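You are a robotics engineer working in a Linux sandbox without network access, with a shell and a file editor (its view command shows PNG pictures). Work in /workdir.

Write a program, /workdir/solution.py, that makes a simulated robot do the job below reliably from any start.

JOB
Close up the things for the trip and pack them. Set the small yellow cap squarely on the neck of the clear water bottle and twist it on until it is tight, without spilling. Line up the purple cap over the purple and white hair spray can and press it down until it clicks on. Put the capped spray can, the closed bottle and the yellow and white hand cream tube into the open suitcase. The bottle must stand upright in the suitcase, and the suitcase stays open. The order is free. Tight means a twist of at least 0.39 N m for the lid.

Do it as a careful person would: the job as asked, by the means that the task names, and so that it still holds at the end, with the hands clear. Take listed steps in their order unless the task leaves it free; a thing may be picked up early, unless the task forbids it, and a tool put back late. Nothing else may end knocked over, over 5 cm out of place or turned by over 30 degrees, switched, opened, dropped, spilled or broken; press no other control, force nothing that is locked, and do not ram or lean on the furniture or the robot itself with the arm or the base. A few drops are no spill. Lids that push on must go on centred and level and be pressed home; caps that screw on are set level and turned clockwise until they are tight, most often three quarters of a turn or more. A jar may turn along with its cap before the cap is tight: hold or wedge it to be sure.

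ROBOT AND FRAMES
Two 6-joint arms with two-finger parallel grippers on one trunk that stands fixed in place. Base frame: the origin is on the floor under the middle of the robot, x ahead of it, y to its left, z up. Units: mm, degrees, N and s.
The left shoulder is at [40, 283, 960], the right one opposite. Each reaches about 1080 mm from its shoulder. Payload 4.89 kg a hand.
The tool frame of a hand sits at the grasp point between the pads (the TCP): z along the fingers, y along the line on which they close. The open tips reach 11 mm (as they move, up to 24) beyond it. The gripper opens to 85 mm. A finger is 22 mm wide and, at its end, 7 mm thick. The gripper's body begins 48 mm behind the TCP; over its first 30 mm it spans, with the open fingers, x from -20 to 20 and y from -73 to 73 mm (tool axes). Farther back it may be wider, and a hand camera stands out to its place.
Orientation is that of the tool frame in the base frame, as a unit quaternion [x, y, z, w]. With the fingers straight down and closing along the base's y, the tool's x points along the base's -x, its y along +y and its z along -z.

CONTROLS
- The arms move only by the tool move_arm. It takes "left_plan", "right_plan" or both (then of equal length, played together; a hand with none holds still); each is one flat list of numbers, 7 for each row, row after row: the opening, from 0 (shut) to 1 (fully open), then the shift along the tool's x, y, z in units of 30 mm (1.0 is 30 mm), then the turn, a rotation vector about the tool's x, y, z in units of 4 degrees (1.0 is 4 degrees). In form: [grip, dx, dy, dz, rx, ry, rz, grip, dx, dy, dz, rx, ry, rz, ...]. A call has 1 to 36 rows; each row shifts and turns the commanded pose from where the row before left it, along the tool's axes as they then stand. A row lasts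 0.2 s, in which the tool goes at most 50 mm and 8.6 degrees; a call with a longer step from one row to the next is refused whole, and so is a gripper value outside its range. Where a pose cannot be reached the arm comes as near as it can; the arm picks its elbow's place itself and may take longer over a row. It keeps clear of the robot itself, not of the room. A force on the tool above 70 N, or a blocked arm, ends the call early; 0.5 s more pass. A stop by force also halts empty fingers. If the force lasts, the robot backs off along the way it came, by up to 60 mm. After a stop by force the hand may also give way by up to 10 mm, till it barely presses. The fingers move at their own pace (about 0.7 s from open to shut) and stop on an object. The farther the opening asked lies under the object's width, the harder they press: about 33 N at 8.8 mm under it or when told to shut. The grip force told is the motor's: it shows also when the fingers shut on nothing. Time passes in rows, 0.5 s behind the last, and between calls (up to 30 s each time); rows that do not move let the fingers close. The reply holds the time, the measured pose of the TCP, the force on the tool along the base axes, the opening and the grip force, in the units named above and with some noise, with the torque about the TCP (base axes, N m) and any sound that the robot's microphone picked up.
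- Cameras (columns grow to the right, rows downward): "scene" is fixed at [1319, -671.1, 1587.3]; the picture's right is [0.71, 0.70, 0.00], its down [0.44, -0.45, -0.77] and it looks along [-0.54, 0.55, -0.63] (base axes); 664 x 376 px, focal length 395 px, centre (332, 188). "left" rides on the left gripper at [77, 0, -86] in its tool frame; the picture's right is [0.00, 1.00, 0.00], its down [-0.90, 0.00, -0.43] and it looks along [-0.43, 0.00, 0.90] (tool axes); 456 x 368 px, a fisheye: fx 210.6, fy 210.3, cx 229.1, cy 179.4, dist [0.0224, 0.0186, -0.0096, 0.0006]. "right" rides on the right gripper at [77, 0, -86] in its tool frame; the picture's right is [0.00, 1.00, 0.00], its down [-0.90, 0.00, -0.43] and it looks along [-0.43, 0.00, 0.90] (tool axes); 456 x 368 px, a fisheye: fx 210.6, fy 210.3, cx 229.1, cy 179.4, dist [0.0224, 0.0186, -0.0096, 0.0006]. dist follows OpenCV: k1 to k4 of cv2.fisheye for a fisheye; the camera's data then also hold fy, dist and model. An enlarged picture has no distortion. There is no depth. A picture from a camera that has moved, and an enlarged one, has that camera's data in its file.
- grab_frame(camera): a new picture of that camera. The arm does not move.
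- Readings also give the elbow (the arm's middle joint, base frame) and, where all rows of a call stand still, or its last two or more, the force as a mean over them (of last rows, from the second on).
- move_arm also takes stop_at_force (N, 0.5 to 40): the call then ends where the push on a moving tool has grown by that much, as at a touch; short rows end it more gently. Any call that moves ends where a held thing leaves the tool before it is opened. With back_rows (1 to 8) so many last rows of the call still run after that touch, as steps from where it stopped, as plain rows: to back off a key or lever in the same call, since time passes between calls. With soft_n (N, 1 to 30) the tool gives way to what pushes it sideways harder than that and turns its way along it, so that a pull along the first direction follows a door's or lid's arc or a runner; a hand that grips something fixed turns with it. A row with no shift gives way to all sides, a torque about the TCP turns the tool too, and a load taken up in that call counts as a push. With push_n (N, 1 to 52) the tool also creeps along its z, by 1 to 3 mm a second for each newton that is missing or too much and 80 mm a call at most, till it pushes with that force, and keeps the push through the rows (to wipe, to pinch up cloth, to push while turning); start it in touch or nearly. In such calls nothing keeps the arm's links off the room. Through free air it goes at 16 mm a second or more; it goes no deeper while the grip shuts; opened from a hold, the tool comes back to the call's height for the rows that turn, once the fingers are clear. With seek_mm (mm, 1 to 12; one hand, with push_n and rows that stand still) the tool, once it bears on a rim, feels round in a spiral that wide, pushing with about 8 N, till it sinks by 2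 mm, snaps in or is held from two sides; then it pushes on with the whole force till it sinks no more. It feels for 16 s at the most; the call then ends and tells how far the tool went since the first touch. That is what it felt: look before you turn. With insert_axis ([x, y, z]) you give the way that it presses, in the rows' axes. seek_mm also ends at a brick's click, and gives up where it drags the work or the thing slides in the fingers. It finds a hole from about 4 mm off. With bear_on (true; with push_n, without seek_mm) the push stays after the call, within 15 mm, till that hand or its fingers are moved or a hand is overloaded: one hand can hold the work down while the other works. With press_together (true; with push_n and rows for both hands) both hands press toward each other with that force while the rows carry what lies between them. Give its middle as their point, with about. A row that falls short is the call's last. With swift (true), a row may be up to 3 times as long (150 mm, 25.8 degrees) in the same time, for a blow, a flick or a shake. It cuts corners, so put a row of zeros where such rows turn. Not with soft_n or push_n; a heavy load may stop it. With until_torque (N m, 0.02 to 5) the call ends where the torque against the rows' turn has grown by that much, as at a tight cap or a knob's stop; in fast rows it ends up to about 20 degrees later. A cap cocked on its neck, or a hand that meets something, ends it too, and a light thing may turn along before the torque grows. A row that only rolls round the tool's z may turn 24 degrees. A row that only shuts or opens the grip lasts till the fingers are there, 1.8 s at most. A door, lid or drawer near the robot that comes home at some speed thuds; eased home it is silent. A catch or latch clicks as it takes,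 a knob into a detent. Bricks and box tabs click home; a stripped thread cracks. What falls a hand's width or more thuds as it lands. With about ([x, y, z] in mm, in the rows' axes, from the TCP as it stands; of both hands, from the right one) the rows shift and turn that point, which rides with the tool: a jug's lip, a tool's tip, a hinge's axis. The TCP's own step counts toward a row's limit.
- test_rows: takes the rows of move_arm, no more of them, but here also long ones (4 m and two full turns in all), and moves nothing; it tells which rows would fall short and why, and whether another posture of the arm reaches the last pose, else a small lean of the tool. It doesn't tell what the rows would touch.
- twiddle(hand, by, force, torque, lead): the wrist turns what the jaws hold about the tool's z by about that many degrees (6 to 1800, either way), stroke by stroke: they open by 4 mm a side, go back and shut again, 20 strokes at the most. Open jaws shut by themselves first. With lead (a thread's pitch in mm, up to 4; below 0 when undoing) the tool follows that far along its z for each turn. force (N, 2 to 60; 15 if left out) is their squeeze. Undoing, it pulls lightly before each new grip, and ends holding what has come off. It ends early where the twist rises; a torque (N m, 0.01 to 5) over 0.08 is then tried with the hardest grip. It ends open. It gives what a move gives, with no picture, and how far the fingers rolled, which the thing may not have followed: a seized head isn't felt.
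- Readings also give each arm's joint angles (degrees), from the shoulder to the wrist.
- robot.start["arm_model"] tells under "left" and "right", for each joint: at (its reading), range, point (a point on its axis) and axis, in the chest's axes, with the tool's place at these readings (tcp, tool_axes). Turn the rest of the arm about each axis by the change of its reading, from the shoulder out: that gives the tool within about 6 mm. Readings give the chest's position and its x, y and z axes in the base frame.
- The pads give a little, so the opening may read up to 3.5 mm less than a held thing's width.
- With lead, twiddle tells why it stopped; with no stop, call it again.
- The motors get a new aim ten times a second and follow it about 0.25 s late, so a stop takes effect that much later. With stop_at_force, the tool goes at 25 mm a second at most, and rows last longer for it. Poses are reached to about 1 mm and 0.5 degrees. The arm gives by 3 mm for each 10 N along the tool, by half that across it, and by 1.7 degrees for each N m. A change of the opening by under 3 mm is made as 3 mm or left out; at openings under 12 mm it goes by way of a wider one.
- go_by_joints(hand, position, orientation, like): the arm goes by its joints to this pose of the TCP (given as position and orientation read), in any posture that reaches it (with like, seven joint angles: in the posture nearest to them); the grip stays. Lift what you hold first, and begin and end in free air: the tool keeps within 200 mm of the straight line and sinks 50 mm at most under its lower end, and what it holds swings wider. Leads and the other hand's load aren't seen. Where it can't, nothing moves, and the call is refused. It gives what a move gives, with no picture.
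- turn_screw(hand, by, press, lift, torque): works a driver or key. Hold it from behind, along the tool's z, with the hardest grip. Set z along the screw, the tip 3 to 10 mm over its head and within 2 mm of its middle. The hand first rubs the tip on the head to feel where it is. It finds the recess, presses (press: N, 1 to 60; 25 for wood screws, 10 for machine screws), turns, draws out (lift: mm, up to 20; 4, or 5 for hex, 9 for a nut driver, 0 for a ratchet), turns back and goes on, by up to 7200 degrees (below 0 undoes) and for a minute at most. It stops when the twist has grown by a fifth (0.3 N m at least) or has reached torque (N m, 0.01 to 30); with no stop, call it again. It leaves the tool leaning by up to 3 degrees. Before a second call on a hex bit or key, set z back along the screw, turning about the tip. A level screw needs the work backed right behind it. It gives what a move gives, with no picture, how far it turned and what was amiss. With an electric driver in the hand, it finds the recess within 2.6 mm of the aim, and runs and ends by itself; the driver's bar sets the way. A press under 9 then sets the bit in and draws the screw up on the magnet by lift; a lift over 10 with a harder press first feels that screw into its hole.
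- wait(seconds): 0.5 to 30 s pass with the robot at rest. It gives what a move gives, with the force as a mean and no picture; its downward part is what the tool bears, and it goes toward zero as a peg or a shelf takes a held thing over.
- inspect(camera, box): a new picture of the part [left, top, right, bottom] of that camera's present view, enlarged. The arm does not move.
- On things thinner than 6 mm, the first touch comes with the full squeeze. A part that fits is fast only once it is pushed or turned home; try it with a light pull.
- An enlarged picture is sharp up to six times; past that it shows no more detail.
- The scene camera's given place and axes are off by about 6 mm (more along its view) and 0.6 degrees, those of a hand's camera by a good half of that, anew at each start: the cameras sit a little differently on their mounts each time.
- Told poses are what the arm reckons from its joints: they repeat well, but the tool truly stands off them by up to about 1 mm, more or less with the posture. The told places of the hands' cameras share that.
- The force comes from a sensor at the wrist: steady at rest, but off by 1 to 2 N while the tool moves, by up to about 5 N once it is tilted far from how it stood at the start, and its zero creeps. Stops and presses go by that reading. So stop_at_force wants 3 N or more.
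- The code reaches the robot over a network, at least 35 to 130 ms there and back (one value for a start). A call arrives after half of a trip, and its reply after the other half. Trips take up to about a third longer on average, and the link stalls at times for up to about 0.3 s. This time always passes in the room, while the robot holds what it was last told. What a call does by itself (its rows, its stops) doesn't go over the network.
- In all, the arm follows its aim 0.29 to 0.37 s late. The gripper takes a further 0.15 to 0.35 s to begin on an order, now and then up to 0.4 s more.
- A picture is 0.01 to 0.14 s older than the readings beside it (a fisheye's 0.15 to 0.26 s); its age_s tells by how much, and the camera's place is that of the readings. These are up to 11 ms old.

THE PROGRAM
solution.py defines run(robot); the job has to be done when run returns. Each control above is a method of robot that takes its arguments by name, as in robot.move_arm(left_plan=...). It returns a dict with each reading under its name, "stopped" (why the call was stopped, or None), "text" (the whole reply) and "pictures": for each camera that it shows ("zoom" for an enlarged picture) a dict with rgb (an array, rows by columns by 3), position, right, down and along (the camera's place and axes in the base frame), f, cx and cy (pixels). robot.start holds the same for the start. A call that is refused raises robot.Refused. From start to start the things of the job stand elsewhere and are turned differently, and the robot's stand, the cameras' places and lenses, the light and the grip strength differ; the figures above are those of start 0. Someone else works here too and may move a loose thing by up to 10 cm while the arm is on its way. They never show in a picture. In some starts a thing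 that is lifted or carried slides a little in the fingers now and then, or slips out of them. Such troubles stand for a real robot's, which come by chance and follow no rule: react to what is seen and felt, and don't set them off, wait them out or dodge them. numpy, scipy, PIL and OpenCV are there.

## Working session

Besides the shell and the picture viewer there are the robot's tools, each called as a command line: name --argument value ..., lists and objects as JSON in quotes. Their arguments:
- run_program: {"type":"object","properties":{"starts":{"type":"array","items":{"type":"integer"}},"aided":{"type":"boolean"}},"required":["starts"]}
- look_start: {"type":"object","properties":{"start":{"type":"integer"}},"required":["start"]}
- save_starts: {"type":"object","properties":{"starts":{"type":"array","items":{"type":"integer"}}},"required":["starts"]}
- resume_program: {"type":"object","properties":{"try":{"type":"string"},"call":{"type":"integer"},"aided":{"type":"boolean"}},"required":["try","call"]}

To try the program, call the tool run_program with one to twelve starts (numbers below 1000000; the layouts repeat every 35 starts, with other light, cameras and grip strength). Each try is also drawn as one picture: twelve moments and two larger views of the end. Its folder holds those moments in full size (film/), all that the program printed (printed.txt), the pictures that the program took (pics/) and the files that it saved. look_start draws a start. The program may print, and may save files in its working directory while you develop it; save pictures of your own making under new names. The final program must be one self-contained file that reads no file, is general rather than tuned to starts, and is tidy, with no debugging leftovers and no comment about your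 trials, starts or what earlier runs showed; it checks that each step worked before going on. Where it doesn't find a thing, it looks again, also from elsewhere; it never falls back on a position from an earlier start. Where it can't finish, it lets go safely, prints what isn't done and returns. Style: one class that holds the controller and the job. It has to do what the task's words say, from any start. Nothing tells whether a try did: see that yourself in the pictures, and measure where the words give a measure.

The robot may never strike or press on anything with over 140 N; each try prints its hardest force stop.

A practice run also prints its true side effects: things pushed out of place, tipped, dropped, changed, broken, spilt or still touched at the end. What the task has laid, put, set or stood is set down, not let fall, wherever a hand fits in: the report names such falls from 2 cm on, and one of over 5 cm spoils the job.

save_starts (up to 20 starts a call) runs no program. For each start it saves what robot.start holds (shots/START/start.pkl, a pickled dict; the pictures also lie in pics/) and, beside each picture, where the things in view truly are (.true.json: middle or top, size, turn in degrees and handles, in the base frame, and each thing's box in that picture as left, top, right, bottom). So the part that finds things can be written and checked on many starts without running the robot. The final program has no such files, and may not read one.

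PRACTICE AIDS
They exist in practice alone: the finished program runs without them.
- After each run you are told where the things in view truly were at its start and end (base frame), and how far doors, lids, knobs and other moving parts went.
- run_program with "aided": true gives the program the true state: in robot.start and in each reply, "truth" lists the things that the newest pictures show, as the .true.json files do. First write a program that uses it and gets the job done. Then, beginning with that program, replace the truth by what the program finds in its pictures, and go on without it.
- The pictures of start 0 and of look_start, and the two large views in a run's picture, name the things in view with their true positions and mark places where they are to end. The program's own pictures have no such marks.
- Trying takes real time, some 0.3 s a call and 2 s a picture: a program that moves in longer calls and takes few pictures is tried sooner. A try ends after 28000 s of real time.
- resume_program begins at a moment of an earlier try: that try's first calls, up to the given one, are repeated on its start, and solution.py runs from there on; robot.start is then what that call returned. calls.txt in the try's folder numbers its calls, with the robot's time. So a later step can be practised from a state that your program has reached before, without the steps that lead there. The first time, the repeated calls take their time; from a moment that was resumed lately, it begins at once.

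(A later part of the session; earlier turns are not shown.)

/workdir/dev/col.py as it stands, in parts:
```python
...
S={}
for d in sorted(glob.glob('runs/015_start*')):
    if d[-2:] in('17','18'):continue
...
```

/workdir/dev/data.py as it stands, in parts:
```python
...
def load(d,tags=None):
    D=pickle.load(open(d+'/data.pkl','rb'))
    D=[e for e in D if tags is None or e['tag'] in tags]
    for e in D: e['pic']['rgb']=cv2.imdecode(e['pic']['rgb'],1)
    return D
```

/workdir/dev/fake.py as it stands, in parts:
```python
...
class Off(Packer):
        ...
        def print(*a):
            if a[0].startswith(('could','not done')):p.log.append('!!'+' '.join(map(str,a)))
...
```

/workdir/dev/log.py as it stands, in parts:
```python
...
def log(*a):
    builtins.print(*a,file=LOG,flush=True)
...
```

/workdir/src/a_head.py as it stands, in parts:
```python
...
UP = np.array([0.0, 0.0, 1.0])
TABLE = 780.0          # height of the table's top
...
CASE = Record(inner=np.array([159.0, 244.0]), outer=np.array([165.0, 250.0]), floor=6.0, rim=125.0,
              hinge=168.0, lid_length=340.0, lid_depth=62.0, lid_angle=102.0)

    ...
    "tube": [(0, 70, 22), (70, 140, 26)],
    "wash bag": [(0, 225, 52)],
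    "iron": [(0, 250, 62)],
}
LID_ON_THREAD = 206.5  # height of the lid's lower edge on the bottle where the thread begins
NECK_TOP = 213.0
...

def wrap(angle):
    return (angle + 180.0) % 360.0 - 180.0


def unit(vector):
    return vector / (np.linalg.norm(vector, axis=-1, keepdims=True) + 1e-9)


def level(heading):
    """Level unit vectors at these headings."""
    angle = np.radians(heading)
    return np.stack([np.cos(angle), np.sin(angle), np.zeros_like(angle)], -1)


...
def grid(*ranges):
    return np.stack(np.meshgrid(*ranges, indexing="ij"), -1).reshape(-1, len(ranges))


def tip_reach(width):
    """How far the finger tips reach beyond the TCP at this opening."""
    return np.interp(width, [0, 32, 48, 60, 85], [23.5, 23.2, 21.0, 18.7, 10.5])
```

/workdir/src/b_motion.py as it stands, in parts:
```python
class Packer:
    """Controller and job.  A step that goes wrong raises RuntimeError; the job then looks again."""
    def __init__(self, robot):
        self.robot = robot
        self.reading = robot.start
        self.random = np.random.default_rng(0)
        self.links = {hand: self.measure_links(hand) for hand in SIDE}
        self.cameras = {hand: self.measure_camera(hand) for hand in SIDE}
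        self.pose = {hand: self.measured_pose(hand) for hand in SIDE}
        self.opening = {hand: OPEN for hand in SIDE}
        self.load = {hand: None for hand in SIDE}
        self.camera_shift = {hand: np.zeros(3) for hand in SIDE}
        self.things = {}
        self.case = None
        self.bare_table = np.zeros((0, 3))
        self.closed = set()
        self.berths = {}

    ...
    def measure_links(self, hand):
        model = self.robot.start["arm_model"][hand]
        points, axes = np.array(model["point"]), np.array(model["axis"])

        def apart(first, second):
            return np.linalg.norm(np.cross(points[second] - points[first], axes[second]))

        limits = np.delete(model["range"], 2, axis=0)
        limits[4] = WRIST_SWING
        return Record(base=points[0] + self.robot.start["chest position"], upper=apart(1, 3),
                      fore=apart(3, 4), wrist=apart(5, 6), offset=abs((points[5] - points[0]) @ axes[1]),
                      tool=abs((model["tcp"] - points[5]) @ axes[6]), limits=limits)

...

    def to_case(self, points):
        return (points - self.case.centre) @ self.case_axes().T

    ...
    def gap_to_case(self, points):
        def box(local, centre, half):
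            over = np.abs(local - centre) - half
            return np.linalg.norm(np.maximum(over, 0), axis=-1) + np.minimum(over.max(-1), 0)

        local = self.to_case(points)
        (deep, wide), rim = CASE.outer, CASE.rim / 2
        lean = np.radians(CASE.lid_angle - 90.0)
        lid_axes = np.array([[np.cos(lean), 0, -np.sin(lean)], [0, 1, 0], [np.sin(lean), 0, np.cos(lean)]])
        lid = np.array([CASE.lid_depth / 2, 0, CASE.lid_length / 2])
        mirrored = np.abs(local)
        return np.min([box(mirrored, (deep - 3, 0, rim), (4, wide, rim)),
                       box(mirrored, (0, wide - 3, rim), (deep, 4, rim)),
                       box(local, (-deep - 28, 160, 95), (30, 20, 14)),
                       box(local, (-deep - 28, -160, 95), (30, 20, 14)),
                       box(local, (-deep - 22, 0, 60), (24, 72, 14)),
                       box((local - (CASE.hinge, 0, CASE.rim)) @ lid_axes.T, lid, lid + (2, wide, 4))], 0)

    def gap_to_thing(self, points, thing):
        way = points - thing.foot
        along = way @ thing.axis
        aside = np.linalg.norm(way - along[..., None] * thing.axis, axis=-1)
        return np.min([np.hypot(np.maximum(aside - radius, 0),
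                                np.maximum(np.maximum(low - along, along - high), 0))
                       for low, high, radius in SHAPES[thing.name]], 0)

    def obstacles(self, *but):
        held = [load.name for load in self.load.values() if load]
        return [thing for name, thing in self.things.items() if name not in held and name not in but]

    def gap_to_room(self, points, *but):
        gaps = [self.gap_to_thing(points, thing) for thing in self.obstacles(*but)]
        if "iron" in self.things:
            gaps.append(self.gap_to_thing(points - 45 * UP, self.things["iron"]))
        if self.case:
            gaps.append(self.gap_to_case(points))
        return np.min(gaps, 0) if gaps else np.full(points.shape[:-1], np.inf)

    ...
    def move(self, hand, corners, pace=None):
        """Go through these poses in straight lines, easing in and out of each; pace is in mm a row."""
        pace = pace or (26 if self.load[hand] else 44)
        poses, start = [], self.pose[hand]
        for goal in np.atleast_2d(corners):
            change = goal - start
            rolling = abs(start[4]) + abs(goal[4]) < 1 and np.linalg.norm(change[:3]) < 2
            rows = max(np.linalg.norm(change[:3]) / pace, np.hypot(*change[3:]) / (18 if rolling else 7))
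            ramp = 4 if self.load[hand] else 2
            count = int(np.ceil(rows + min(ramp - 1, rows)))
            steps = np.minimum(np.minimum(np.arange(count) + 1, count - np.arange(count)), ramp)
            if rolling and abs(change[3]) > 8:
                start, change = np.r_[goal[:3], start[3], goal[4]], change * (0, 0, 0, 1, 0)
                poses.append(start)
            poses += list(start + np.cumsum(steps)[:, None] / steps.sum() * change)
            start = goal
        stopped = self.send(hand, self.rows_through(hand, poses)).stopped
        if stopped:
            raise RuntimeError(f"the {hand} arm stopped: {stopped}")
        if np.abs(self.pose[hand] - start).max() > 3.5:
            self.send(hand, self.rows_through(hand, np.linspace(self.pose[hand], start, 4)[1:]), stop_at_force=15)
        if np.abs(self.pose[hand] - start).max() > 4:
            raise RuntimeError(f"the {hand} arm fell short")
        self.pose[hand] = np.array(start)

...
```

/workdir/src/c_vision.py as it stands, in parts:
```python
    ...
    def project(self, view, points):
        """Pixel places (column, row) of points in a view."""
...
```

View /workdir/view/m.png

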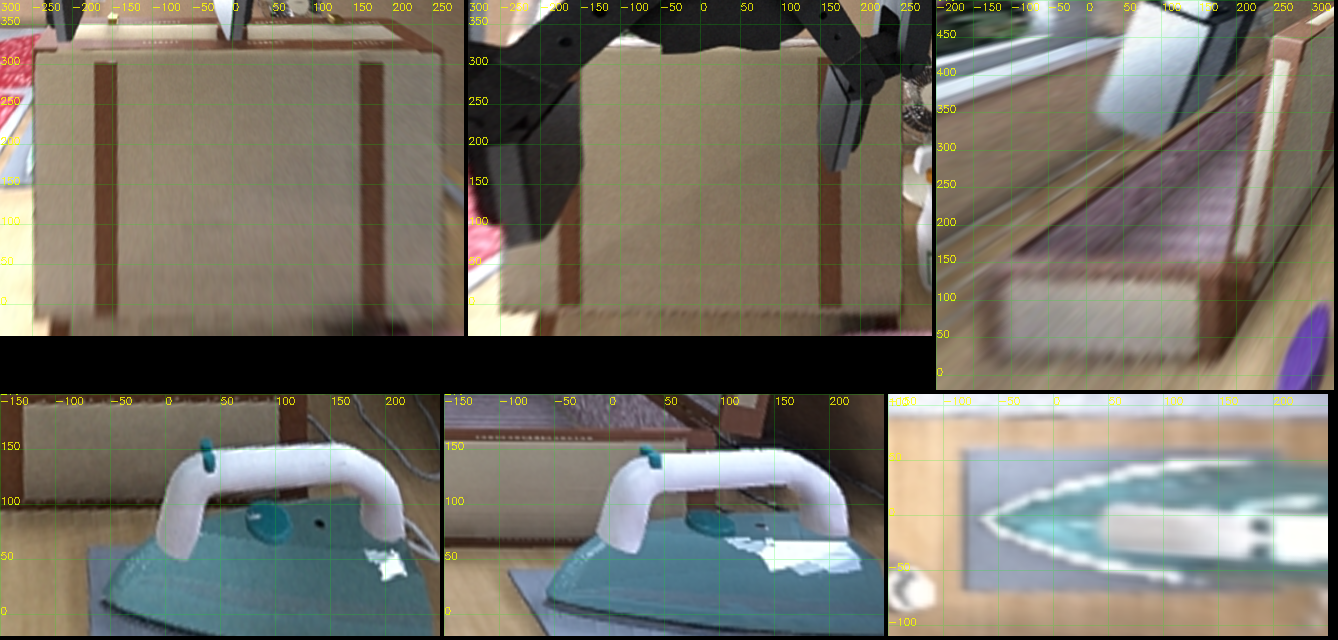

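```bash
cd /workdir
python3 - <<'E'
p='/workdir/src/a_head.py';s=open(p).read()
s=s.replace("lid_length=340.0, lid_depth=62.0, lid_angle=102.0)","lid_length=333.0, lid_depth=42.0, lid_angle=102.0, strap=165.0)")
s=s.replace('''    "wash bag": [(0, 225, 52)],
    "iron": [(0, 250, 62)],
}
''','''}
# What else stands about, as rounded rods: colours, the ends (along, up) and the radius.
FIXTURES = {
    "iron": [("teal", (-105, 30), (-40, 38), 28), ("teal", (-20, 36), (90, 36), 50),
             ("white", (-55, 132), (105, 132), 21), ("white", (-72, 70), (-60, 125), 20)],
    "wash bag": [("pink", (-62, 48), (62, 48), 50)],
    "mister": [("white", (0, 30), (0, 110), 30), ("yellow", (0, 170), (-20, 180), 18),
               ("white", (-30, 208), (30, 208), 16)],
}
''')
s=s.replace('''

def wrap(angle):''','''
# Colours as a hue with its tolerance and a range of saturation, in the plane of log R/G and log B/G.
COLOURS = {
    "yellow": (-82, 17, 0.42, 9), "purple": (66, 22, 0.33, 9), "green": (-145, 35, 0.2, 9),
    "teal": (163, 25, 0.17, 9), "pink": (31, 13, 0.25, 0.6), "mauve": (47, 26, 0.09, 0.3),
    "brown": (-33, 17, 0.36, 1.2), "wood": (-58, 20, 0.13, 0.5), "white": (0, 360, -1, 0.13),
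}
# What the things look like, part by part: colours, weight, and the lower and upper cross-section
# of the part as (height, half width, half thickness).
LOOKS = {
    "lid": [("yellow", 1, (0, 16, 16), (13, 16, 16))],
    "cap": [("purple", 1, (0, 24, 24), (43, 23, 23))],
    "bottle": [("white green", 3, (60, 32, 32), (115, 32, 32)), ("green", 1, (60, 32, 32), (85, 32, 32)),
               ("yellow", 2, (197.5, 16, 16), (202, 16, 16))],
    "closed bottle": [("white green", 2, (60, 32, 32), (115, 32, 32)), ("yellow", 2, (197.5, 16, 16), (217, 16, 16))],
    "can": [("purple white", 2, (0, 24, 24), (118, 24, 24)), ("purple", 3, (0, 24, 24), (118, 24, 24)),
            ("white", 1, (143, 13, 13), (158, 10, 10))],
    "closed can": [("purple white", 2, (0, 24, 24), (165, 24, 24)), ("purple", 2, (0, 24, 24), (165, 24, 24)),
                   ("purple", 1, (122, 24, 24), (165, 23, 23))],
    "tube": [("yellow", 1, (0, 19, 19), (50, 22, 18)), ("white", 1, (60, 22, 15), (138, 26, 1)),
             ("yellow white", 1, (0, 19, 19), (138, 26, 1))],
    "top of bottle": [("yellow", 1, (197.5, 16, 16), (202, 16, 16))],
    "top of can": [("white", 1, (146, 9.7, 9.7), (158, 9.7, 9.7))],
}


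def wrap(angle):''')
s=s.replace('''def tip_reach(width):''','''def ramp(values, width):
    """A soft step from 0 to 1 round zero."""
    return np.clip(0.5 + values / width, 0, 1)


def tip_reach(width):''')
s=s.replace("ramp = 4","easing = 4")
open(p,'w').write(s)
p='/workdir/src/b_motion.py';s=open(p).read()
s=s.replace("ramp = 4","easing = 4").replace("min(ramp - 1, rows)","min(easing - 1, rows)").replace("np.arange(count)), ramp)","np.arange(count)), easing)")
open(p,'w').write(s)
E
cat >> src/c_vision.py <<'E'

    # ------------------------------------------------------------------ matching looks to pictures

    def as_view(self, picture):
        """A picture with its pixels as hue, saturation and lightness."""
        rgb = cv2.GaussianBlur(picture["rgb"].astype(np.float32), (0, 0), 0.6) + 6
        red, blue = np.log(rgb[..., 0] / rgb[..., 1]), np.log(rgb[..., 2] / rgb[..., 1])
        light = rgb.max(-1)
        return Record(lens=picture, position=np.float32(picture["position"]), maps={},
                      axes=np.float32([picture[name] for name in ("right", "down", "along")]),
                      hue=np.degrees(np.arctan2(blue, red)), saturation=np.hypot(red, blue),
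                      light=light / np.percentile(light, 85))

    def colour_map(self, view, colours, blur):
        """How much each pixel has one of these colours, blurred by so many pixels."""
        if (colours, blur) not in view.maps:
            total = np.zeros_like(view.hue)
            for colour in colours.split():
                hue, tolerance, least, most = COLOURS[colour]
                total += (ramp(tolerance - np.abs(wrap(view.hue - hue)), 12)
                          * ramp(view.saturation - least, 0.5 * abs(least)) * ramp(most - view.saturation, 0.5 * most)
                          * ramp(view.light - (0.5 if colour == "white" else 0.15), 0.15))
            view.maps[colours, blur] = cv2.GaussianBlur(np.minimum(total, 1), (0, 0), blur)
        return view.maps[colours, blur]

    def sample(self, view, colours, points, grain):
        """How much the view has these colours at points (rows of them), seen with a blur of grain mm."""
        distance = np.linalg.norm(points[:, 0].mean(0) - view.position)
        blur = 1.3 ** round(np.log(max(0.6 * grain * view.lens["f"] / distance, 0.5)) / np.log(1.3))
        pixels = np.float32(self.project(view, points))
        return cv2.remap(self.colour_map(view, colours, blur), pixels, None, cv2.INTER_LINEAR)

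    def skin(self, ends, sections, rounding, count):
        """Points and normals on the hull of two level ellipses, grown by the rounding."""
        index = np.arange(count) + 0.5
        rise = 1 - 2 * index / count
        normals = np.sqrt(1 - rise ** 2)[:, None] * level(137.5 * index) + rise[:, None] * UP
        along = unit(ends[1] - ends[0])
        flank = np.abs(normals @ along) < 0.45
        share = np.where(flank, 0.5 + normals @ along / 0.9, normals @ along > 0)[:, None]
        normals[flank] = unit(normals - np.outer(normals @ along, along))[flank]
        half = sections[0] + share * (sections[1] - sections[0])
        return ends[0] + share * (ends[1] - ends[0]) + half * unit(half * normals) + rounding * normals, normals

    def pattern(self, look, count):
        """The parts of a look as (colours, weight, points, normals), in the thing's own frame."""
        if look in FIXTURES:
            return [(colours, 1, *self.skin(np.insert([start, end], 1, 0, 1), np.zeros((2, 3)), radius, count))
                    for colours, start, end, radius in FIXTURES[look]]
        return [(colours, weight, *self.skin(np.outer([low[0], high[0]], UP),
                                             np.array([[*low[1:], 0], [*high[1:], 0]]), 0, count))
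                for colours, weight, low, high in LOOKS[look]]

    def frames(self, places, lying=None):
        """Origins and axes for places (x, y, yaw); lying is the (half length, radius) of a fallen thing."""
        origins = np.column_stack([places[:, :2], np.full(len(places), TABLE)])
        if self.case:
            origins[:, 2] += CASE.floor * (np.abs(self.to_case(origins)[:, :2]) < CASE.inner).all(1)
        ahead, aside = level(places[:, 2]), level(places[:, 2] + 90.0)
        axes = [ahead, aside, np.broadcast_to(UP, ahead.shape)]
        if lying:
            origins, axes = origins - lying[0] * ahead + lying[1] * UP, np.roll(axes, -1, 0)
        return np.float32(origins[:, None]), np.float32(np.stack(axes, 1))

    def match(self, views, look, lying, grain, count, places):
        """For each place, how much more a look's colours show inside its outline than just outside."""
        origins, axes = self.frames(places, lying)
        parts = self.pattern(look, count)
        total, seen = np.zeros(len(places)), np.zeros(len(places))
        for view in views:
            middles = origins + np.float32(parts[0][2].mean(0)) @ axes[:, None]
            pixels = self.project(view, middles[:, 0])
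            shown = np.flatnonzero(((pixels > 0) & (pixels < view.hue.shape[::-1])).all(1))
            seen[shown] += 1
            for colours, weight, points, normals in parts if len(shown) else ():
                origin, frame = origins[shown], axes[shown]
                sight = unit(((view.position - origin) @ frame.transpose(0, 2, 1))[:, 0] - points.mean(0))
                grazing = np.exp(-(sight @ normals.T / 0.3) ** 2) + 1e-6
                both = np.float32(np.r_[points - 0.4 * grain * normals, points + grain * normals])
                inside, outside = np.split(self.sample(view, colours, origin + both @ frame, grain), 2, 1)
                total[shown] += weight * (np.average(inside, 1, grazing + 0.3) - np.average(outside, 1, grazing))
        return total / np.maximum(seen, len(views) / 2) / sum(part[1] for part in parts)

    def case_patches(self, spacing):
        """Patches of the suitcase that have a colour or must lack it: (colours, weight, points, normal)."""
        def patch(origin, first, second, firsts, seconds):
            spots = grid(firsts, seconds)
            return origin + spots[:, :1] * first + spots[:, 1:] * second

        def span(half, middle=0.0):
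            return middle + np.linspace(-half, half, 2 + int(2 * half / spacing))

        x, y = np.eye(3)[:2]
        (deep, wide), rim, long = CASE.outer, CASE.rim, CASE.lid_length / 2
        outward, _, upward = self.lid_axes()
        lid = CASE.hinge * x + rim * UP + long * upward
        patches = []
        for middle, along, half, normal in ((rim * UP, x, deep, UP), (lid, upward, long, -outward)):
            for weight, margin in ((1, -18), (-1, 6)):
                edge = np.r_[patch(middle, along, y, span(half + margin), (-wide - margin, wide + margin)),
                             patch(middle, along, y, (-half - margin, half + margin), span(wide + margin))]
                patches.append(("mauve", weight, edge, normal))
            patches.append(("mauve", 0.5, patch(middle, along, y, span(half / 2), span(wide / 2)), normal))
        for weight, sideways in ((1, (0,)), (-1, (-30, 30))):
            straps = [side * CASE.strap + way for side in (-1, 1) for way in sideways]
            patches.append(("brown", weight, patch(lid + CASE.lid_depth * outward, upward, y, span(long - 20), straps),
                            outward))
        for normal, along, far, half in ((-x, y, deep, wide), (y, x, wide, deep), (-y, x, wide, deep)):
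            middle = far * normal + rim / 2 * UP
            for weight, inset in ((0.7, 0), (-0.7, 28)):
                trim = np.r_[patch(middle, along, UP, span(half - 40), [rim / 2 - 6 - inset]),
                             patch(middle, along, UP, (12 + inset - half, half - 12 - inset), (-30, 0, 30))]
                patches.append(("brown", weight, trim, normal))
        return patches

    def match_case(self, views, grain, places):
        """For each place of the suitcase, how well its lining, straps and trim show."""
        origins, axes = self.frames(places)
        total = np.zeros(len(places))
        for view in views:
            eye = ((view.position - origins) @ axes.transpose(0, 2, 1))[:, 0]
            for colours, weight, points, normal in self.case_patches(9 * grain):
                facing = unit(eye - points.mean(0)) @ normal
                shown = np.flatnonzero(facing > 0.1)
                if len(shown):
                    found = self.sample(view, colours, origins[shown] + np.float32(points) @ axes[shown], grain)
                    total[shown] += weight * np.minimum(2 * facing[shown], 1) * found.mean(1)
        return total / len(views)

    def climb(self, score, seeds, step, rounds):
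        """The place near one of the seeds with the best score, and that score."""
        offsets = np.unique(grid(*[(-1, 0, 1)] * 3) * step, axis=0)
        for _ in range(rounds):
            trials = seeds[:, None] + offsets
            scores = score(trials.reshape(-1, 3)).reshape(len(seeds), -1)
            order = np.argsort(-scores.max(1))[:(2 * len(seeds) + 2) // 3]
            seeds, offsets = trials[order, scores.argmax(1)[order]], 0.65 * offsets
        return seeds[0], scores.max()

    def peaks(self, score, places, count):
        """The best places, no two of them alike."""
        scores = np.concatenate([score(chunk) for chunk in np.array_split(places, 1 + len(places) // 4000)])
        chosen = []
        while len(chosen) < count and np.isfinite(scores.max()):
            chosen.append(places[scores.argmax()])
            apart = places - chosen[-1]
            scores[(np.hypot(apart[:, 0], apart[:, 1]) < 30) & (np.abs(wrap(apart[:, 2])) < 25)] = -np.inf
        return np.array(chosen)

    def find_case(self, views):
        places = grid(np.arange(750.0, 1300, 25), np.arange(-550.0, 551, 25), np.arange(-180.0, 180, 10))
        seeds = self.peaks(partial(self.match_case, views, 18), places, 30)
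        seed, _ = self.climb(partial(self.match_case, views, 10), seeds, (14, 14, 4), 6)
        return self.climb(partial(self.match_case, views, 5), seed[None], (6, 6, 1.5), 7)
E
python3 - <<'E'
p='/workdir/src/b_motion.py';s=open(p).read()
s=s.replace('''        lean = np.radians(CASE.lid_angle - 90.0)
        lid_axes = np.array([[np.cos(lean), 0, -np.sin(lean)], [0, 1, 0], [np.sin(lean), 0, np.cos(lean)]])
''','')
s=s.replace("@ lid_axes.T, lid, lid + (2, wide, 4))","@ self.lid_axes().T, lid, lid + (5, wide, 12))")
s=s.replace('''    def to_case(self, points):''','''    def lid_axes(self):
        """Outward, along the hinge and up the suitcase's lid, in the suitcase's frame."""
        return Rotation.from_euler("y", CASE.lid_angle - 90.0, degrees=True).as_matrix().T

    def to_case(self, points):''')
s=s.replace('''        gaps = [self.gap_to_thing(points, thing) for thing in self.obstacles(*but)]
        if "iron" in self.things:
            gaps.append(self.gap_to_thing(points - 45 * UP, self.things["iron"]))
''','''        gaps = [self.gap_to_thing(points, thing) for thing in self.obstacles(*but)]
        for start, end, radius in self.rods:
            share = np.clip((points - start) @ (end - start) / np.sum((end - start) ** 2), 0, 1)
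            gaps.append(np.linalg.norm(points - start - share[..., None] * (end - start), axis=-1) - radius)
''')
s=s.replace('''        self.case = None
''','''        self.case = None
        self.rods = []
''')
open(p,'w').write(s)
E
cat > dev/vis.py <<'E'
import sys,time;sys.path.insert(0,'dev');from data import *;from util import hcat,vcat
src=''.join(open(f'src/{n}.py').read() for n in ['a_head','b_motion','c_vision','d_skills'])
exec(compile(src,'sol','exec'))
class Stub:
    class Refused(Exception):pass
    start=pickle.load(open('shots/0/start.pkl','rb'))
def packer(): return Packer(Stub())
NOM={(1038,-189):(1050,-200),(1035,-261):(1050,-250),(1024,-178):(1000,-200),(995,-280):(1050,-250)}
def layout(n):
    import json
    T={}
    for c in ['scene','left','right']:
        for t in json.load(open(f'shots/{n%35}/pics/000_{c}.true.json'))['things']: T.setdefault(t['name'],t)
    c=T['weekend case']['top'][:2];o=np.array(NOM.get(tuple(int(v) for v in c),c),float)
    L={'case':(*c,T['weekend case']['yaw']),'lid':(*(o+(-360,-30)),0),'cap':(*(o+(-340,230)),0),'iron':(*(o+(80,365)),0),'wash bag':(*(o+(-300,-280)),90),'mister':(*(o+(-80,-400)),100)}
    for k,n in(('bottle','water bottle'),('can','hair spray can'),('tube','hand cream tube')):L[k]=(*T[n]['centre'][:2],T[n]['yaw'])
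    return {k:np.array(v,float) for k,v in L.items()}
def num(d): return int(d.split('start')[1])
E
cat > dev/t_case.py <<'E'
from vis import *
for d in sorted(glob.glob('runs/01[56]_start*')):
    P=packer();D=load(d,('survey',));L=layout(num(d));t=time.time()
    V=[P.as_view(e['pic']) for e in D if 'model' in e['pic']]
    p,s=P.find_case(V);e=p-L['case'];e[2]=wrap(e[2])
    print(num(d),np.round(e,1),'%.2f true %.2f'%(s,P.match_case(V,5,L['case'][None])[0]),'%.1fs'%(time.time()-t),flush=True)
E
python3 dev/t_case.py
```

```text
14 [-3.2 -0.5  0.3] 1.96 true 1.92 1.0s
15 [ 9.1 -3.  -0.5] 1.58 true 1.38 1.0s
16 [ 6.7 -2.4  0.4] 1.91 true 1.79 1.0s
17 [  8.6 -12.1   1. ] 1.00 true 0.75 1.0s
18 [-2.9 -3.1  0.2] 1.24 true 1.22 1.0s
19 [ 5.6 -4.8  0.1] 1.52 true 1.43 1.0s
20 [ 1.6  0.4 -1.1] 1.53 true 1.51 1.0s
21 [ -2.4 -10.3  -0.7] 1.73 true 1.60 1.0s
22 [-1.3 -3.9 -0.5] 1.63 true 1.59 1.0s
23 [ 1.9  0.2 -0.2] 2.09 true 2.07 1.0s
24 [ 4.  -5.9  0.4] 1.73 true 1.70 1.0s
25 [ 1.6 -5.6  0.2] 2.00 true 1.91 1.0s
39 [-2.   0.1  2. ] 0.50 true 0.35 1.0s
4 [1.2 0.1 1.3] 0.48 true 0.44 1.0s
```

```bash
cd /workdir && cat > dev/t_case2.py <<'E'
from vis import *
for d in sorted(glob.glob('runs/015_start*')):
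    P=packer();D=load(d,('survey',));L=layout(num(d));o=[]
    for k in (0,3,6,9):
        V=[P.as_view(D[k]['pic'])]
        p,s=P.climb(partial(P.match_case,V,5),L['case'][None],(6,6,1.5),8);e=p-L['case'];o.append('%5.1f %5.1f %4.1f s%.1f dp%.1f'%(*e,s,np.linalg.norm(np.subtract(D[k]['pic']['position'],D[k+2]['pic']['position']))))
    print(num(d),' | '.join(o))
E
python3 dev/t_case2.py
```

```text
14  -6.7   3.6  0.1 s1.6 dp0.1 |  -3.1  -3.9 -0.8 s1.9 dp0.1 |  -2.8  -2.8  0.8 s1.9 dp0.4 |  -4.9   2.0  0.2 s2.7 dp0.2
15  13.9  -1.9  0.7 s1.3 dp0.2 |   9.6  -8.9 -3.4 s1.7 dp0.5 |  10.3  -3.3  0.3 s1.8 dp0.2 |   5.7  -8.2 -1.0 s2.0 dp0.2
16  -1.3   6.0  0.4 s1.6 dp0.3 |   6.4   3.8  1.7 s1.8 dp0.2 |   3.2  -0.7  0.7 s1.9 dp0.4 |   9.5  -2.7 -0.4 s2.6 dp0.3
17   8.5 -14.1  0.5 s1.7 dp0.1 |  -9.5  -7.3 -1.1 s0.1 dp0.4 |   7.6  -9.6  1.1 s2.1 dp0.0 |  -2.4  -6.5 -0.0 s0.1 dp0.2
18  -1.3   0.8  0.9 s1.6 dp0.3 |  -4.6 -12.2 -1.3 s0.6 dp0.2 |  -2.8  -4.9  1.1 s2.0 dp0.8 |  -3.4   0.1  0.1 s1.0 dp0.3
19   6.2  -3.9  0.5 s1.3 dp0.3 |   8.5   2.2 -2.4 s1.7 dp0.2 |   6.5  -8.0  0.5 s1.4 dp0.5 |   4.6   1.6 -1.0 s2.0 dp0.4
20  -4.2   6.6 -1.5 s1.1 dp0.3 |   7.8   2.2 -2.7 s1.7 dp0.1 |  -3.2  -1.4  0.3 s1.7 dp0.2 |   3.7  -1.0 -0.9 s2.0 dp0.2
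21  -5.0  -0.3  0.2 s1.7 dp0.1 |   2.1 -14.5 -2.9 s1.8 dp0.0 |  -3.0 -12.9  0.0 s1.8 dp0.2 |  -2.1 -12.4 -1.4 s1.9 dp0.1
22  -4.8   4.4  0.6 s1.1 dp0.3 |  -1.5  -8.5 -0.6 s1.9 dp0.1 |  -1.1  -2.8 -0.3 s1.4 dp0.2 |  -2.0  -6.4 -0.8 s2.3 dp0.1
23   4.9  -0.0  0.5 s1.9 dp0.2 |  -4.4  -4.6 -0.2 s2.1 dp0.1 |   5.2  -0.7  0.8 s2.2 dp0.4 |  -4.9   0.8 -0.2 s2.6 dp0.1
24  12.7  -6.0  2.0 s1.6 dp0.2 |   2.5 -10.0 -3.0 s1.8 dp0.1 |   4.8  -3.0  1.0 s2.0 dp0.3 |  -0.9  -9.9 -0.6 s2.0 dp0.1
25  -4.2  -3.4  0.2 s1.7 dp0.2 |   6.0  -3.5  0.0 s2.0 dp0.1 |   1.1  -7.1  0.6 s1.9 dp0.3 |   2.6  -3.2 -0.1 s2.5 dp0.1
```

```bash
cd /workdir && cat > dev/t_things.py <<'E'
from vis import *
which=sys.argv[1];names=sys.argv[2:] or ['bottle','can','tube','cap','lid','iron','wash bag','mister']
E={n:[] for n in names}
for d in sorted(glob.glob('runs/01[56]_start*')):
    P=packer();D=load(d,('survey',));L=layout(num(d));t=time.time();o=[]
    V=[P.as_view(e['pic']) for e in D if (('model' in e['pic']) in {'f':[True],'z':[False],'a':[True,False]}[which]) and e['pic']['rgb'].mean()<200]
    for n in names:
        yaws={'tube':[0,60,120],'iron':np.arange(0,360,45),'wash bag':[0,45,90,135],'mister':[0,90,180,270]}.get(n,[0]);sp=30 if n in('iron','wash bag') else 14
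        G=grid(np.arange(520.,1250,sp),np.arange(-750.,650,sp),yaws)
        seeds=P.peaks(partial(P.match,V,n,None,9,14),G,8)
        R=[P.climb(partial(P.match,V,n,None,4,50),s[None],(sp*.6,sp*.6,20 if len(yaws)>1 else 0),7) for s in seeds]
        tol=60 if n in FIXTURES else 25
        good=[(s,p) for p,s in R if np.linalg.norm((p-L[n])[:2])<tol];bad=[(s,p) for p,s in R if np.linalg.norm((p-L[n])[:2])>=tol]
        g=max(good,key=lambda a:a[0]) if good else (0,L[n]*0);b=max(bad,key=lambda a:a[0])
        e=g[1]-L[n];e[2]=wrap(2*e[2])/2;who=min(L,key=lambda k:np.linalg.norm((L[k]-b[1])[:2]));who=who[:3] if np.linalg.norm((L[who]-b[1])[:2])<50 else '?'
        E[n].append('%.2f/%.2f%s(%d,%d%s)'%(g[0],b[0],who,e[0],e[1],',%d'%e[2] if len(yaws)>1 else ''))
    print(num(d),'%.0fs'%(time.time()-t),end=' ',flush=True)
print()
for n in names:print(n,' '.join(E[n]))
E
export OMP_NUM_THREADS=1; (python3 dev/t_things.py f > /tmp/a.txt 2>&1 & python3 dev/t_things.py z > /tmp/b.txt 2>&1; wait); cat /tmp/a.txt /tmp/b.txt
```

```text
Traceback (most recent call last):
  File "/workdir/dev/t_things.py", line 14, in <module>
    g=max(good,key=lambda a:a[0]) if good else (0,L[n]*0);b=max(bad,key=lambda a:a[0])
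                                                            ~~~^^^^^^^^^^^^^^^^^^^^^^^
ValueError: max() iterable argument is empty
14 3s Traceback (most recent call last):
  File "/workdir/dev/t_things.py", line 14, in <module>
    g=max(good,key=lambda a:a[0]) if good else (0,L[n]*0);b=max(bad,key=lambda a:a[0])
                                                            ~~~^^^^^^^^^^^^^^^^^^^^^^^
ValueError: max() iterable argument is empty
```

```bash
cd /workdir && sed -i 's/b=max(bad,key=lambda a:a\[0\])/b=max(bad,key=lambda a:a[0]) if bad else (0,L[n]*0)/' dev/t_things.py; export OMP_NUM_THREADS=1; (python3 dev/t_things.py f > /tmp/a.txt 2>&1 & python3 dev/t_things.py z > /tmp/b.txt 2>&1; wait); cat /tmp/a.txt /tmp/b.txt
```

```text
14 3s 15 2s 16 2s 17 1s 18 2s 19 2s 20 2s 21 2s 22 2s 23 2s 24 2s 25 2s 39 2s 4 2s 
bottle 0.17/0.11mis(-1,3) 0.21/0.11mis(9,0) 0.18/0.13tub(4,1) 0.28/0.15?(1,-7) 0.19/0.13mis(-1,-2) 0.19/0.10mis(-2,4) 0.19/0.12mis(0,4) 0.18/0.12mis(-4,-2) 0.23/0.12mis(1,0) 0.19/0.12tub(1,1) 0.21/0.11mis(1,-3) 0.15/0.12mis(-4,-2) 0.18/0.09?(-6,0) 0.14/0.09?(-1,1)
can 0.08/0.17cap(5,1) 0.07/0.15cap(13,1) 0.15/0.14cap(3,0) 0.13/0.21cap(4,-7) 0.00/0.16?(-758,-353) 0.07/0.11cap(2,1) 0.13/0.17cap(1,3) 0.00/0.17cap(-709,-277) 0.09/0.17cap(10,-2) 0.10/0.14cap(2,1) 0.10/0.17cap(17,-7) 0.14/0.17cap(1,-7) 0.08/0.11cap(10,-6) 0.00/0.10cap(-822,-227)
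tube 0.31/0.16mis(-6,-9,3) 0.22/0.16bot(5,0,15) 0.30/0.17bot(-2,-8,0) 0.26/0.23bot(-3,-5,-57) 0.22/0.16bot(-2,-5,25) 0.27/0.18bot(-5,-1,1) 0.24/0.19bot(-5,2,20) 0.19/0.15mis(-4,-4,23) 0.22/0.17mis(-1,-2,-69) 0.23/0.14mis(-3,0,16) 0.20/0.17bot(2,-6,0) 0.28/0.16bot(-1,-7,16) 0.23/0.15bot(1,-11,3) 0.20/0.15bot(0,2,0)
cap 0.41/0.09can(0,1) 0.38/0.01?(9,0) 0.33/0.06?(4,-1) 0.48/0.15?(6,-11) 0.00/0.36?(-660,-30) 0.28/0.03?(-3,-3) 0.41/0.03?(0,3) 0.41/0.06?(-4,-6) 0.43/0.07?(1,0) 0.36/0.08can(-1,2) 0.43/0.08?(4,-5) 0.40/0.06can(-1,-8) 0.30/0.05?(0,-7) 0.29/0.06?(0,-1)
lid 0.49/0.40tub(-3,1) 0.45/0.32tub(5,-1) 0.51/0.36tub(3,-1) 0.53/0.33tub(1,-12) 0.00/0.49lid(-640,230) 0.33/0.37tub(-2,0) 0.43/0.33tub(-4,2) 0.33/0.24tub(-6,-4) 0.28/0.27tub(-4,-4) 0.28/0.34tub(-5,-2) 0.55/0.34tub(0,-3) 0.50/0.39tub(-1,-4) 0.30/0.26tub(2,-3) 0.30/0.28tub(2,0)
iron 0.21/0.14?(2,-1,0) 0.19/0.13?(16,4,2) 0.22/0.16?(9,4,2) 0.27/0.17?(15,-5,1) 0.00/0.15?(-1080,-165,0) 0.20/0.00?(7,-1,0) 0.21/0.14?(2,9,1) 0.19/0.00?(1,-3,0) 0.21/0.12?(7,2,1) 0.15/0.13?(50,0,0) 0.21/0.16?(11,-1,0) 0.21/0.17?(6,-8,0) 0.14/0.11?(4,-5,0) 0.10/0.09?(0,1,0)
wash bag 0.26/0.00?(-9,11,-4) 0.23/0.12?(2,7,-3) 0.26/0.00?(-3,7,-7) 0.31/0.00?(-11,-5,-14) 0.15/0.09?(44,0,-4) 0.22/0.00?(-8,-4,3) 0.25/0.00?(-2,7,0) 0.26/0.00?(-8,5,-1) 0.22/0.00?(-5,6,0) 0.24/0.00?(-14,8,-7) 0.30/0.00?(-3,3,-2) 0.32/0.00?(-8,-4,0) 0.23/0.00?(-10,-2,1) 0.23/0.00?(-12,-3,5)
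mister 0.21/0.11bot(-2,1,0) 0.20/0.00?(9,0,1) 0.21/0.00?(5,0,-3) 0.22/0.13bot(16,-29,-3) 0.22/0.00?(41,5,6) 0.19/0.00?(6,0,4) 0.20/0.10bot(-1,5,0) 0.21/0.12bot(-5,0,4) 0.25/0.00?(-2,-1,4) 0.20/0.09bot(2,4,-5) 0.20/0.00?(-1,2,7) 0.18/0.10bot(-1,0,-7) 0.00/0.12bot(-970,650,80) 0.08/0.11bot(34,-4,-36)
14 3s 15 3s 16 3s 17 2s 18 3s 19 3s 20 3s 21 3s 22 3s 23 3s 24 3s 25 3s 39 3s 4 3s 
bottle 0.22/0.13tub(0,3) 0.28/0.12mis(9,1) 0.24/0.13mis(3,5) 0.37/0.19?(2,-7) 0.23/0.14?(0,0) 0.25/0.14?(4,-10) 0.21/0.11iro(1,5) 0.24/0.11?(-3,-2) 0.26/0.14tub(1,0) 0.23/0.14tub(3,0) 0.27/0.12mis(2,-2) 0.23/0.12?(-1,-1) 0.23/0.10tub(-4,0) 0.17/0.14bot(-2,6)
can 0.15/0.19cap(2,6) 0.11/0.21cap(12,2) 0.17/0.17cap(4,0) 0.19/0.24cap(0,-2) 0.09/0.20?(4,2) 0.11/0.13cap(0,1) 0.16/0.21cap(0,4) 0.12/0.20cap(3,-3) 0.16/0.21cap(4,1) 0.20/0.16cap(0,6) 0.15/0.21cap(7,-2) 0.23/0.20cap(0,-6) 0.10/0.14cap(6,-3) 0.16/0.15cap(5,-1)
tube 0.44/0.18mis(-5,-5,4) 0.32/0.18bot(6,-1,49) 0.40/0.20bot(0,-2,0) 0.30/0.28bot(0,-4,-8) 0.30/0.21lid(-1,-3,40) 0.40/0.19bot(-4,-1,2) 0.39/0.18bot(-4,4,-4) 0.23/0.17bot(-6,-2,30) 0.36/0.17bot(0,1,-3) 0.30/0.16mis(-4,0,-22) 0.33/0.20mis(3,-6,4) 0.34/0.18bot(0,-4,2) 0.32/0.16bot(3,-11,5) 0.32/0.16bot(2,-3,8)
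cap 0.48/0.15can(-1,3) 0.49/0.07?(8,0) 0.41/0.10?(5,0) 0.57/0.30cap(6,-9) 0.00/0.45?(-660,-30) 0.33/0.07?(-3,-1) 0.45/0.06?(0,5) 0.47/0.13?(-3,-4) 0.50/0.11can(2,0) 0.43/0.17?(0,4) 0.51/0.11can(4,-3) 0.48/0.10?(0,-5) 0.35/0.08?(1,-5) 0.38/0.09?(2,0)
lid 0.57/0.41tub(0,3) 0.60/0.38tub(9,0) 0.59/0.45tub(4,1) 0.65/0.36tub(3,-11) 0.00/0.66lid(-640,230) 0.37/0.41tub(-1,2) 0.53/0.37tub(-2,4) 0.42/0.24tub(-3,-3) 0.31/0.33tub(-2,-3) 0.26/0.39tub(-5,0) 0.71/0.29tub(2,-3) 0.64/0.43tub(0,-3) 0.29/0.29tub(3,-2) 0.30/0.29tub(4,1)
iron 0.13/0.14?(44,1,3) 0.17/0.11?(16,2,0) 0.19/0.16?(10,4,1) 0.30/0.22?(15,-4,1) 0.00/0.16?(-1080,-165,0) 0.22/0.19?(6,4,4) 0.21/0.17?(4,7,0) 0.18/0.00?(6,-1,0) 0.19/0.14?(7,2,0) 0.16/0.12?(3,2,0) 0.21/0.18?(8,-4,-2) 0.17/0.16?(5,-4,2) 0.11/0.09?(55,-4,0) 0.07/0.10?(41,8,7)
wash bag 0.28/0.14?(-18,14,-13) 0.25/0.00?(-6,11,-10) 0.26/0.00?(-6,7,-10) 0.36/0.23?(-11,-3,-13) 0.16/0.15?(30,-9,0) 0.17/0.12?(14,12,10) 0.20/0.17?(-2,13,-1) 0.23/0.00?(-8,9,-2) 0.22/0.00?(-12,8,-8) 0.25/0.00?(-13,11,-8) 0.30/0.12?(-5,9,-4) 0.31/0.14?(-8,6,-5) 0.22/0.12?(-30,2,-2) 0.24/0.13?(-12,5,0)
mister 0.18/0.13bot(-16,28,3) 0.14/0.10bot(8,11,28) 0.16/0.11bot(11,-5,21) 0.00/0.16bot(-970,650,80) 0.20/0.00?(43,7,6) 0.12/0.12bot(8,-3,7) 0.15/0.13bot(-1,12,10) 0.16/0.12bot(-10,12,10) 0.18/0.00?(-2,1,9) 0.17/0.10bot(1,7,-14) 0.17/0.12bot(-1,11,-7) 0.16/0.12bot(0,-4,11) 0.00/0.11bot(-970,650,80) 0.00/0.10bot(-970,650,80)
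```

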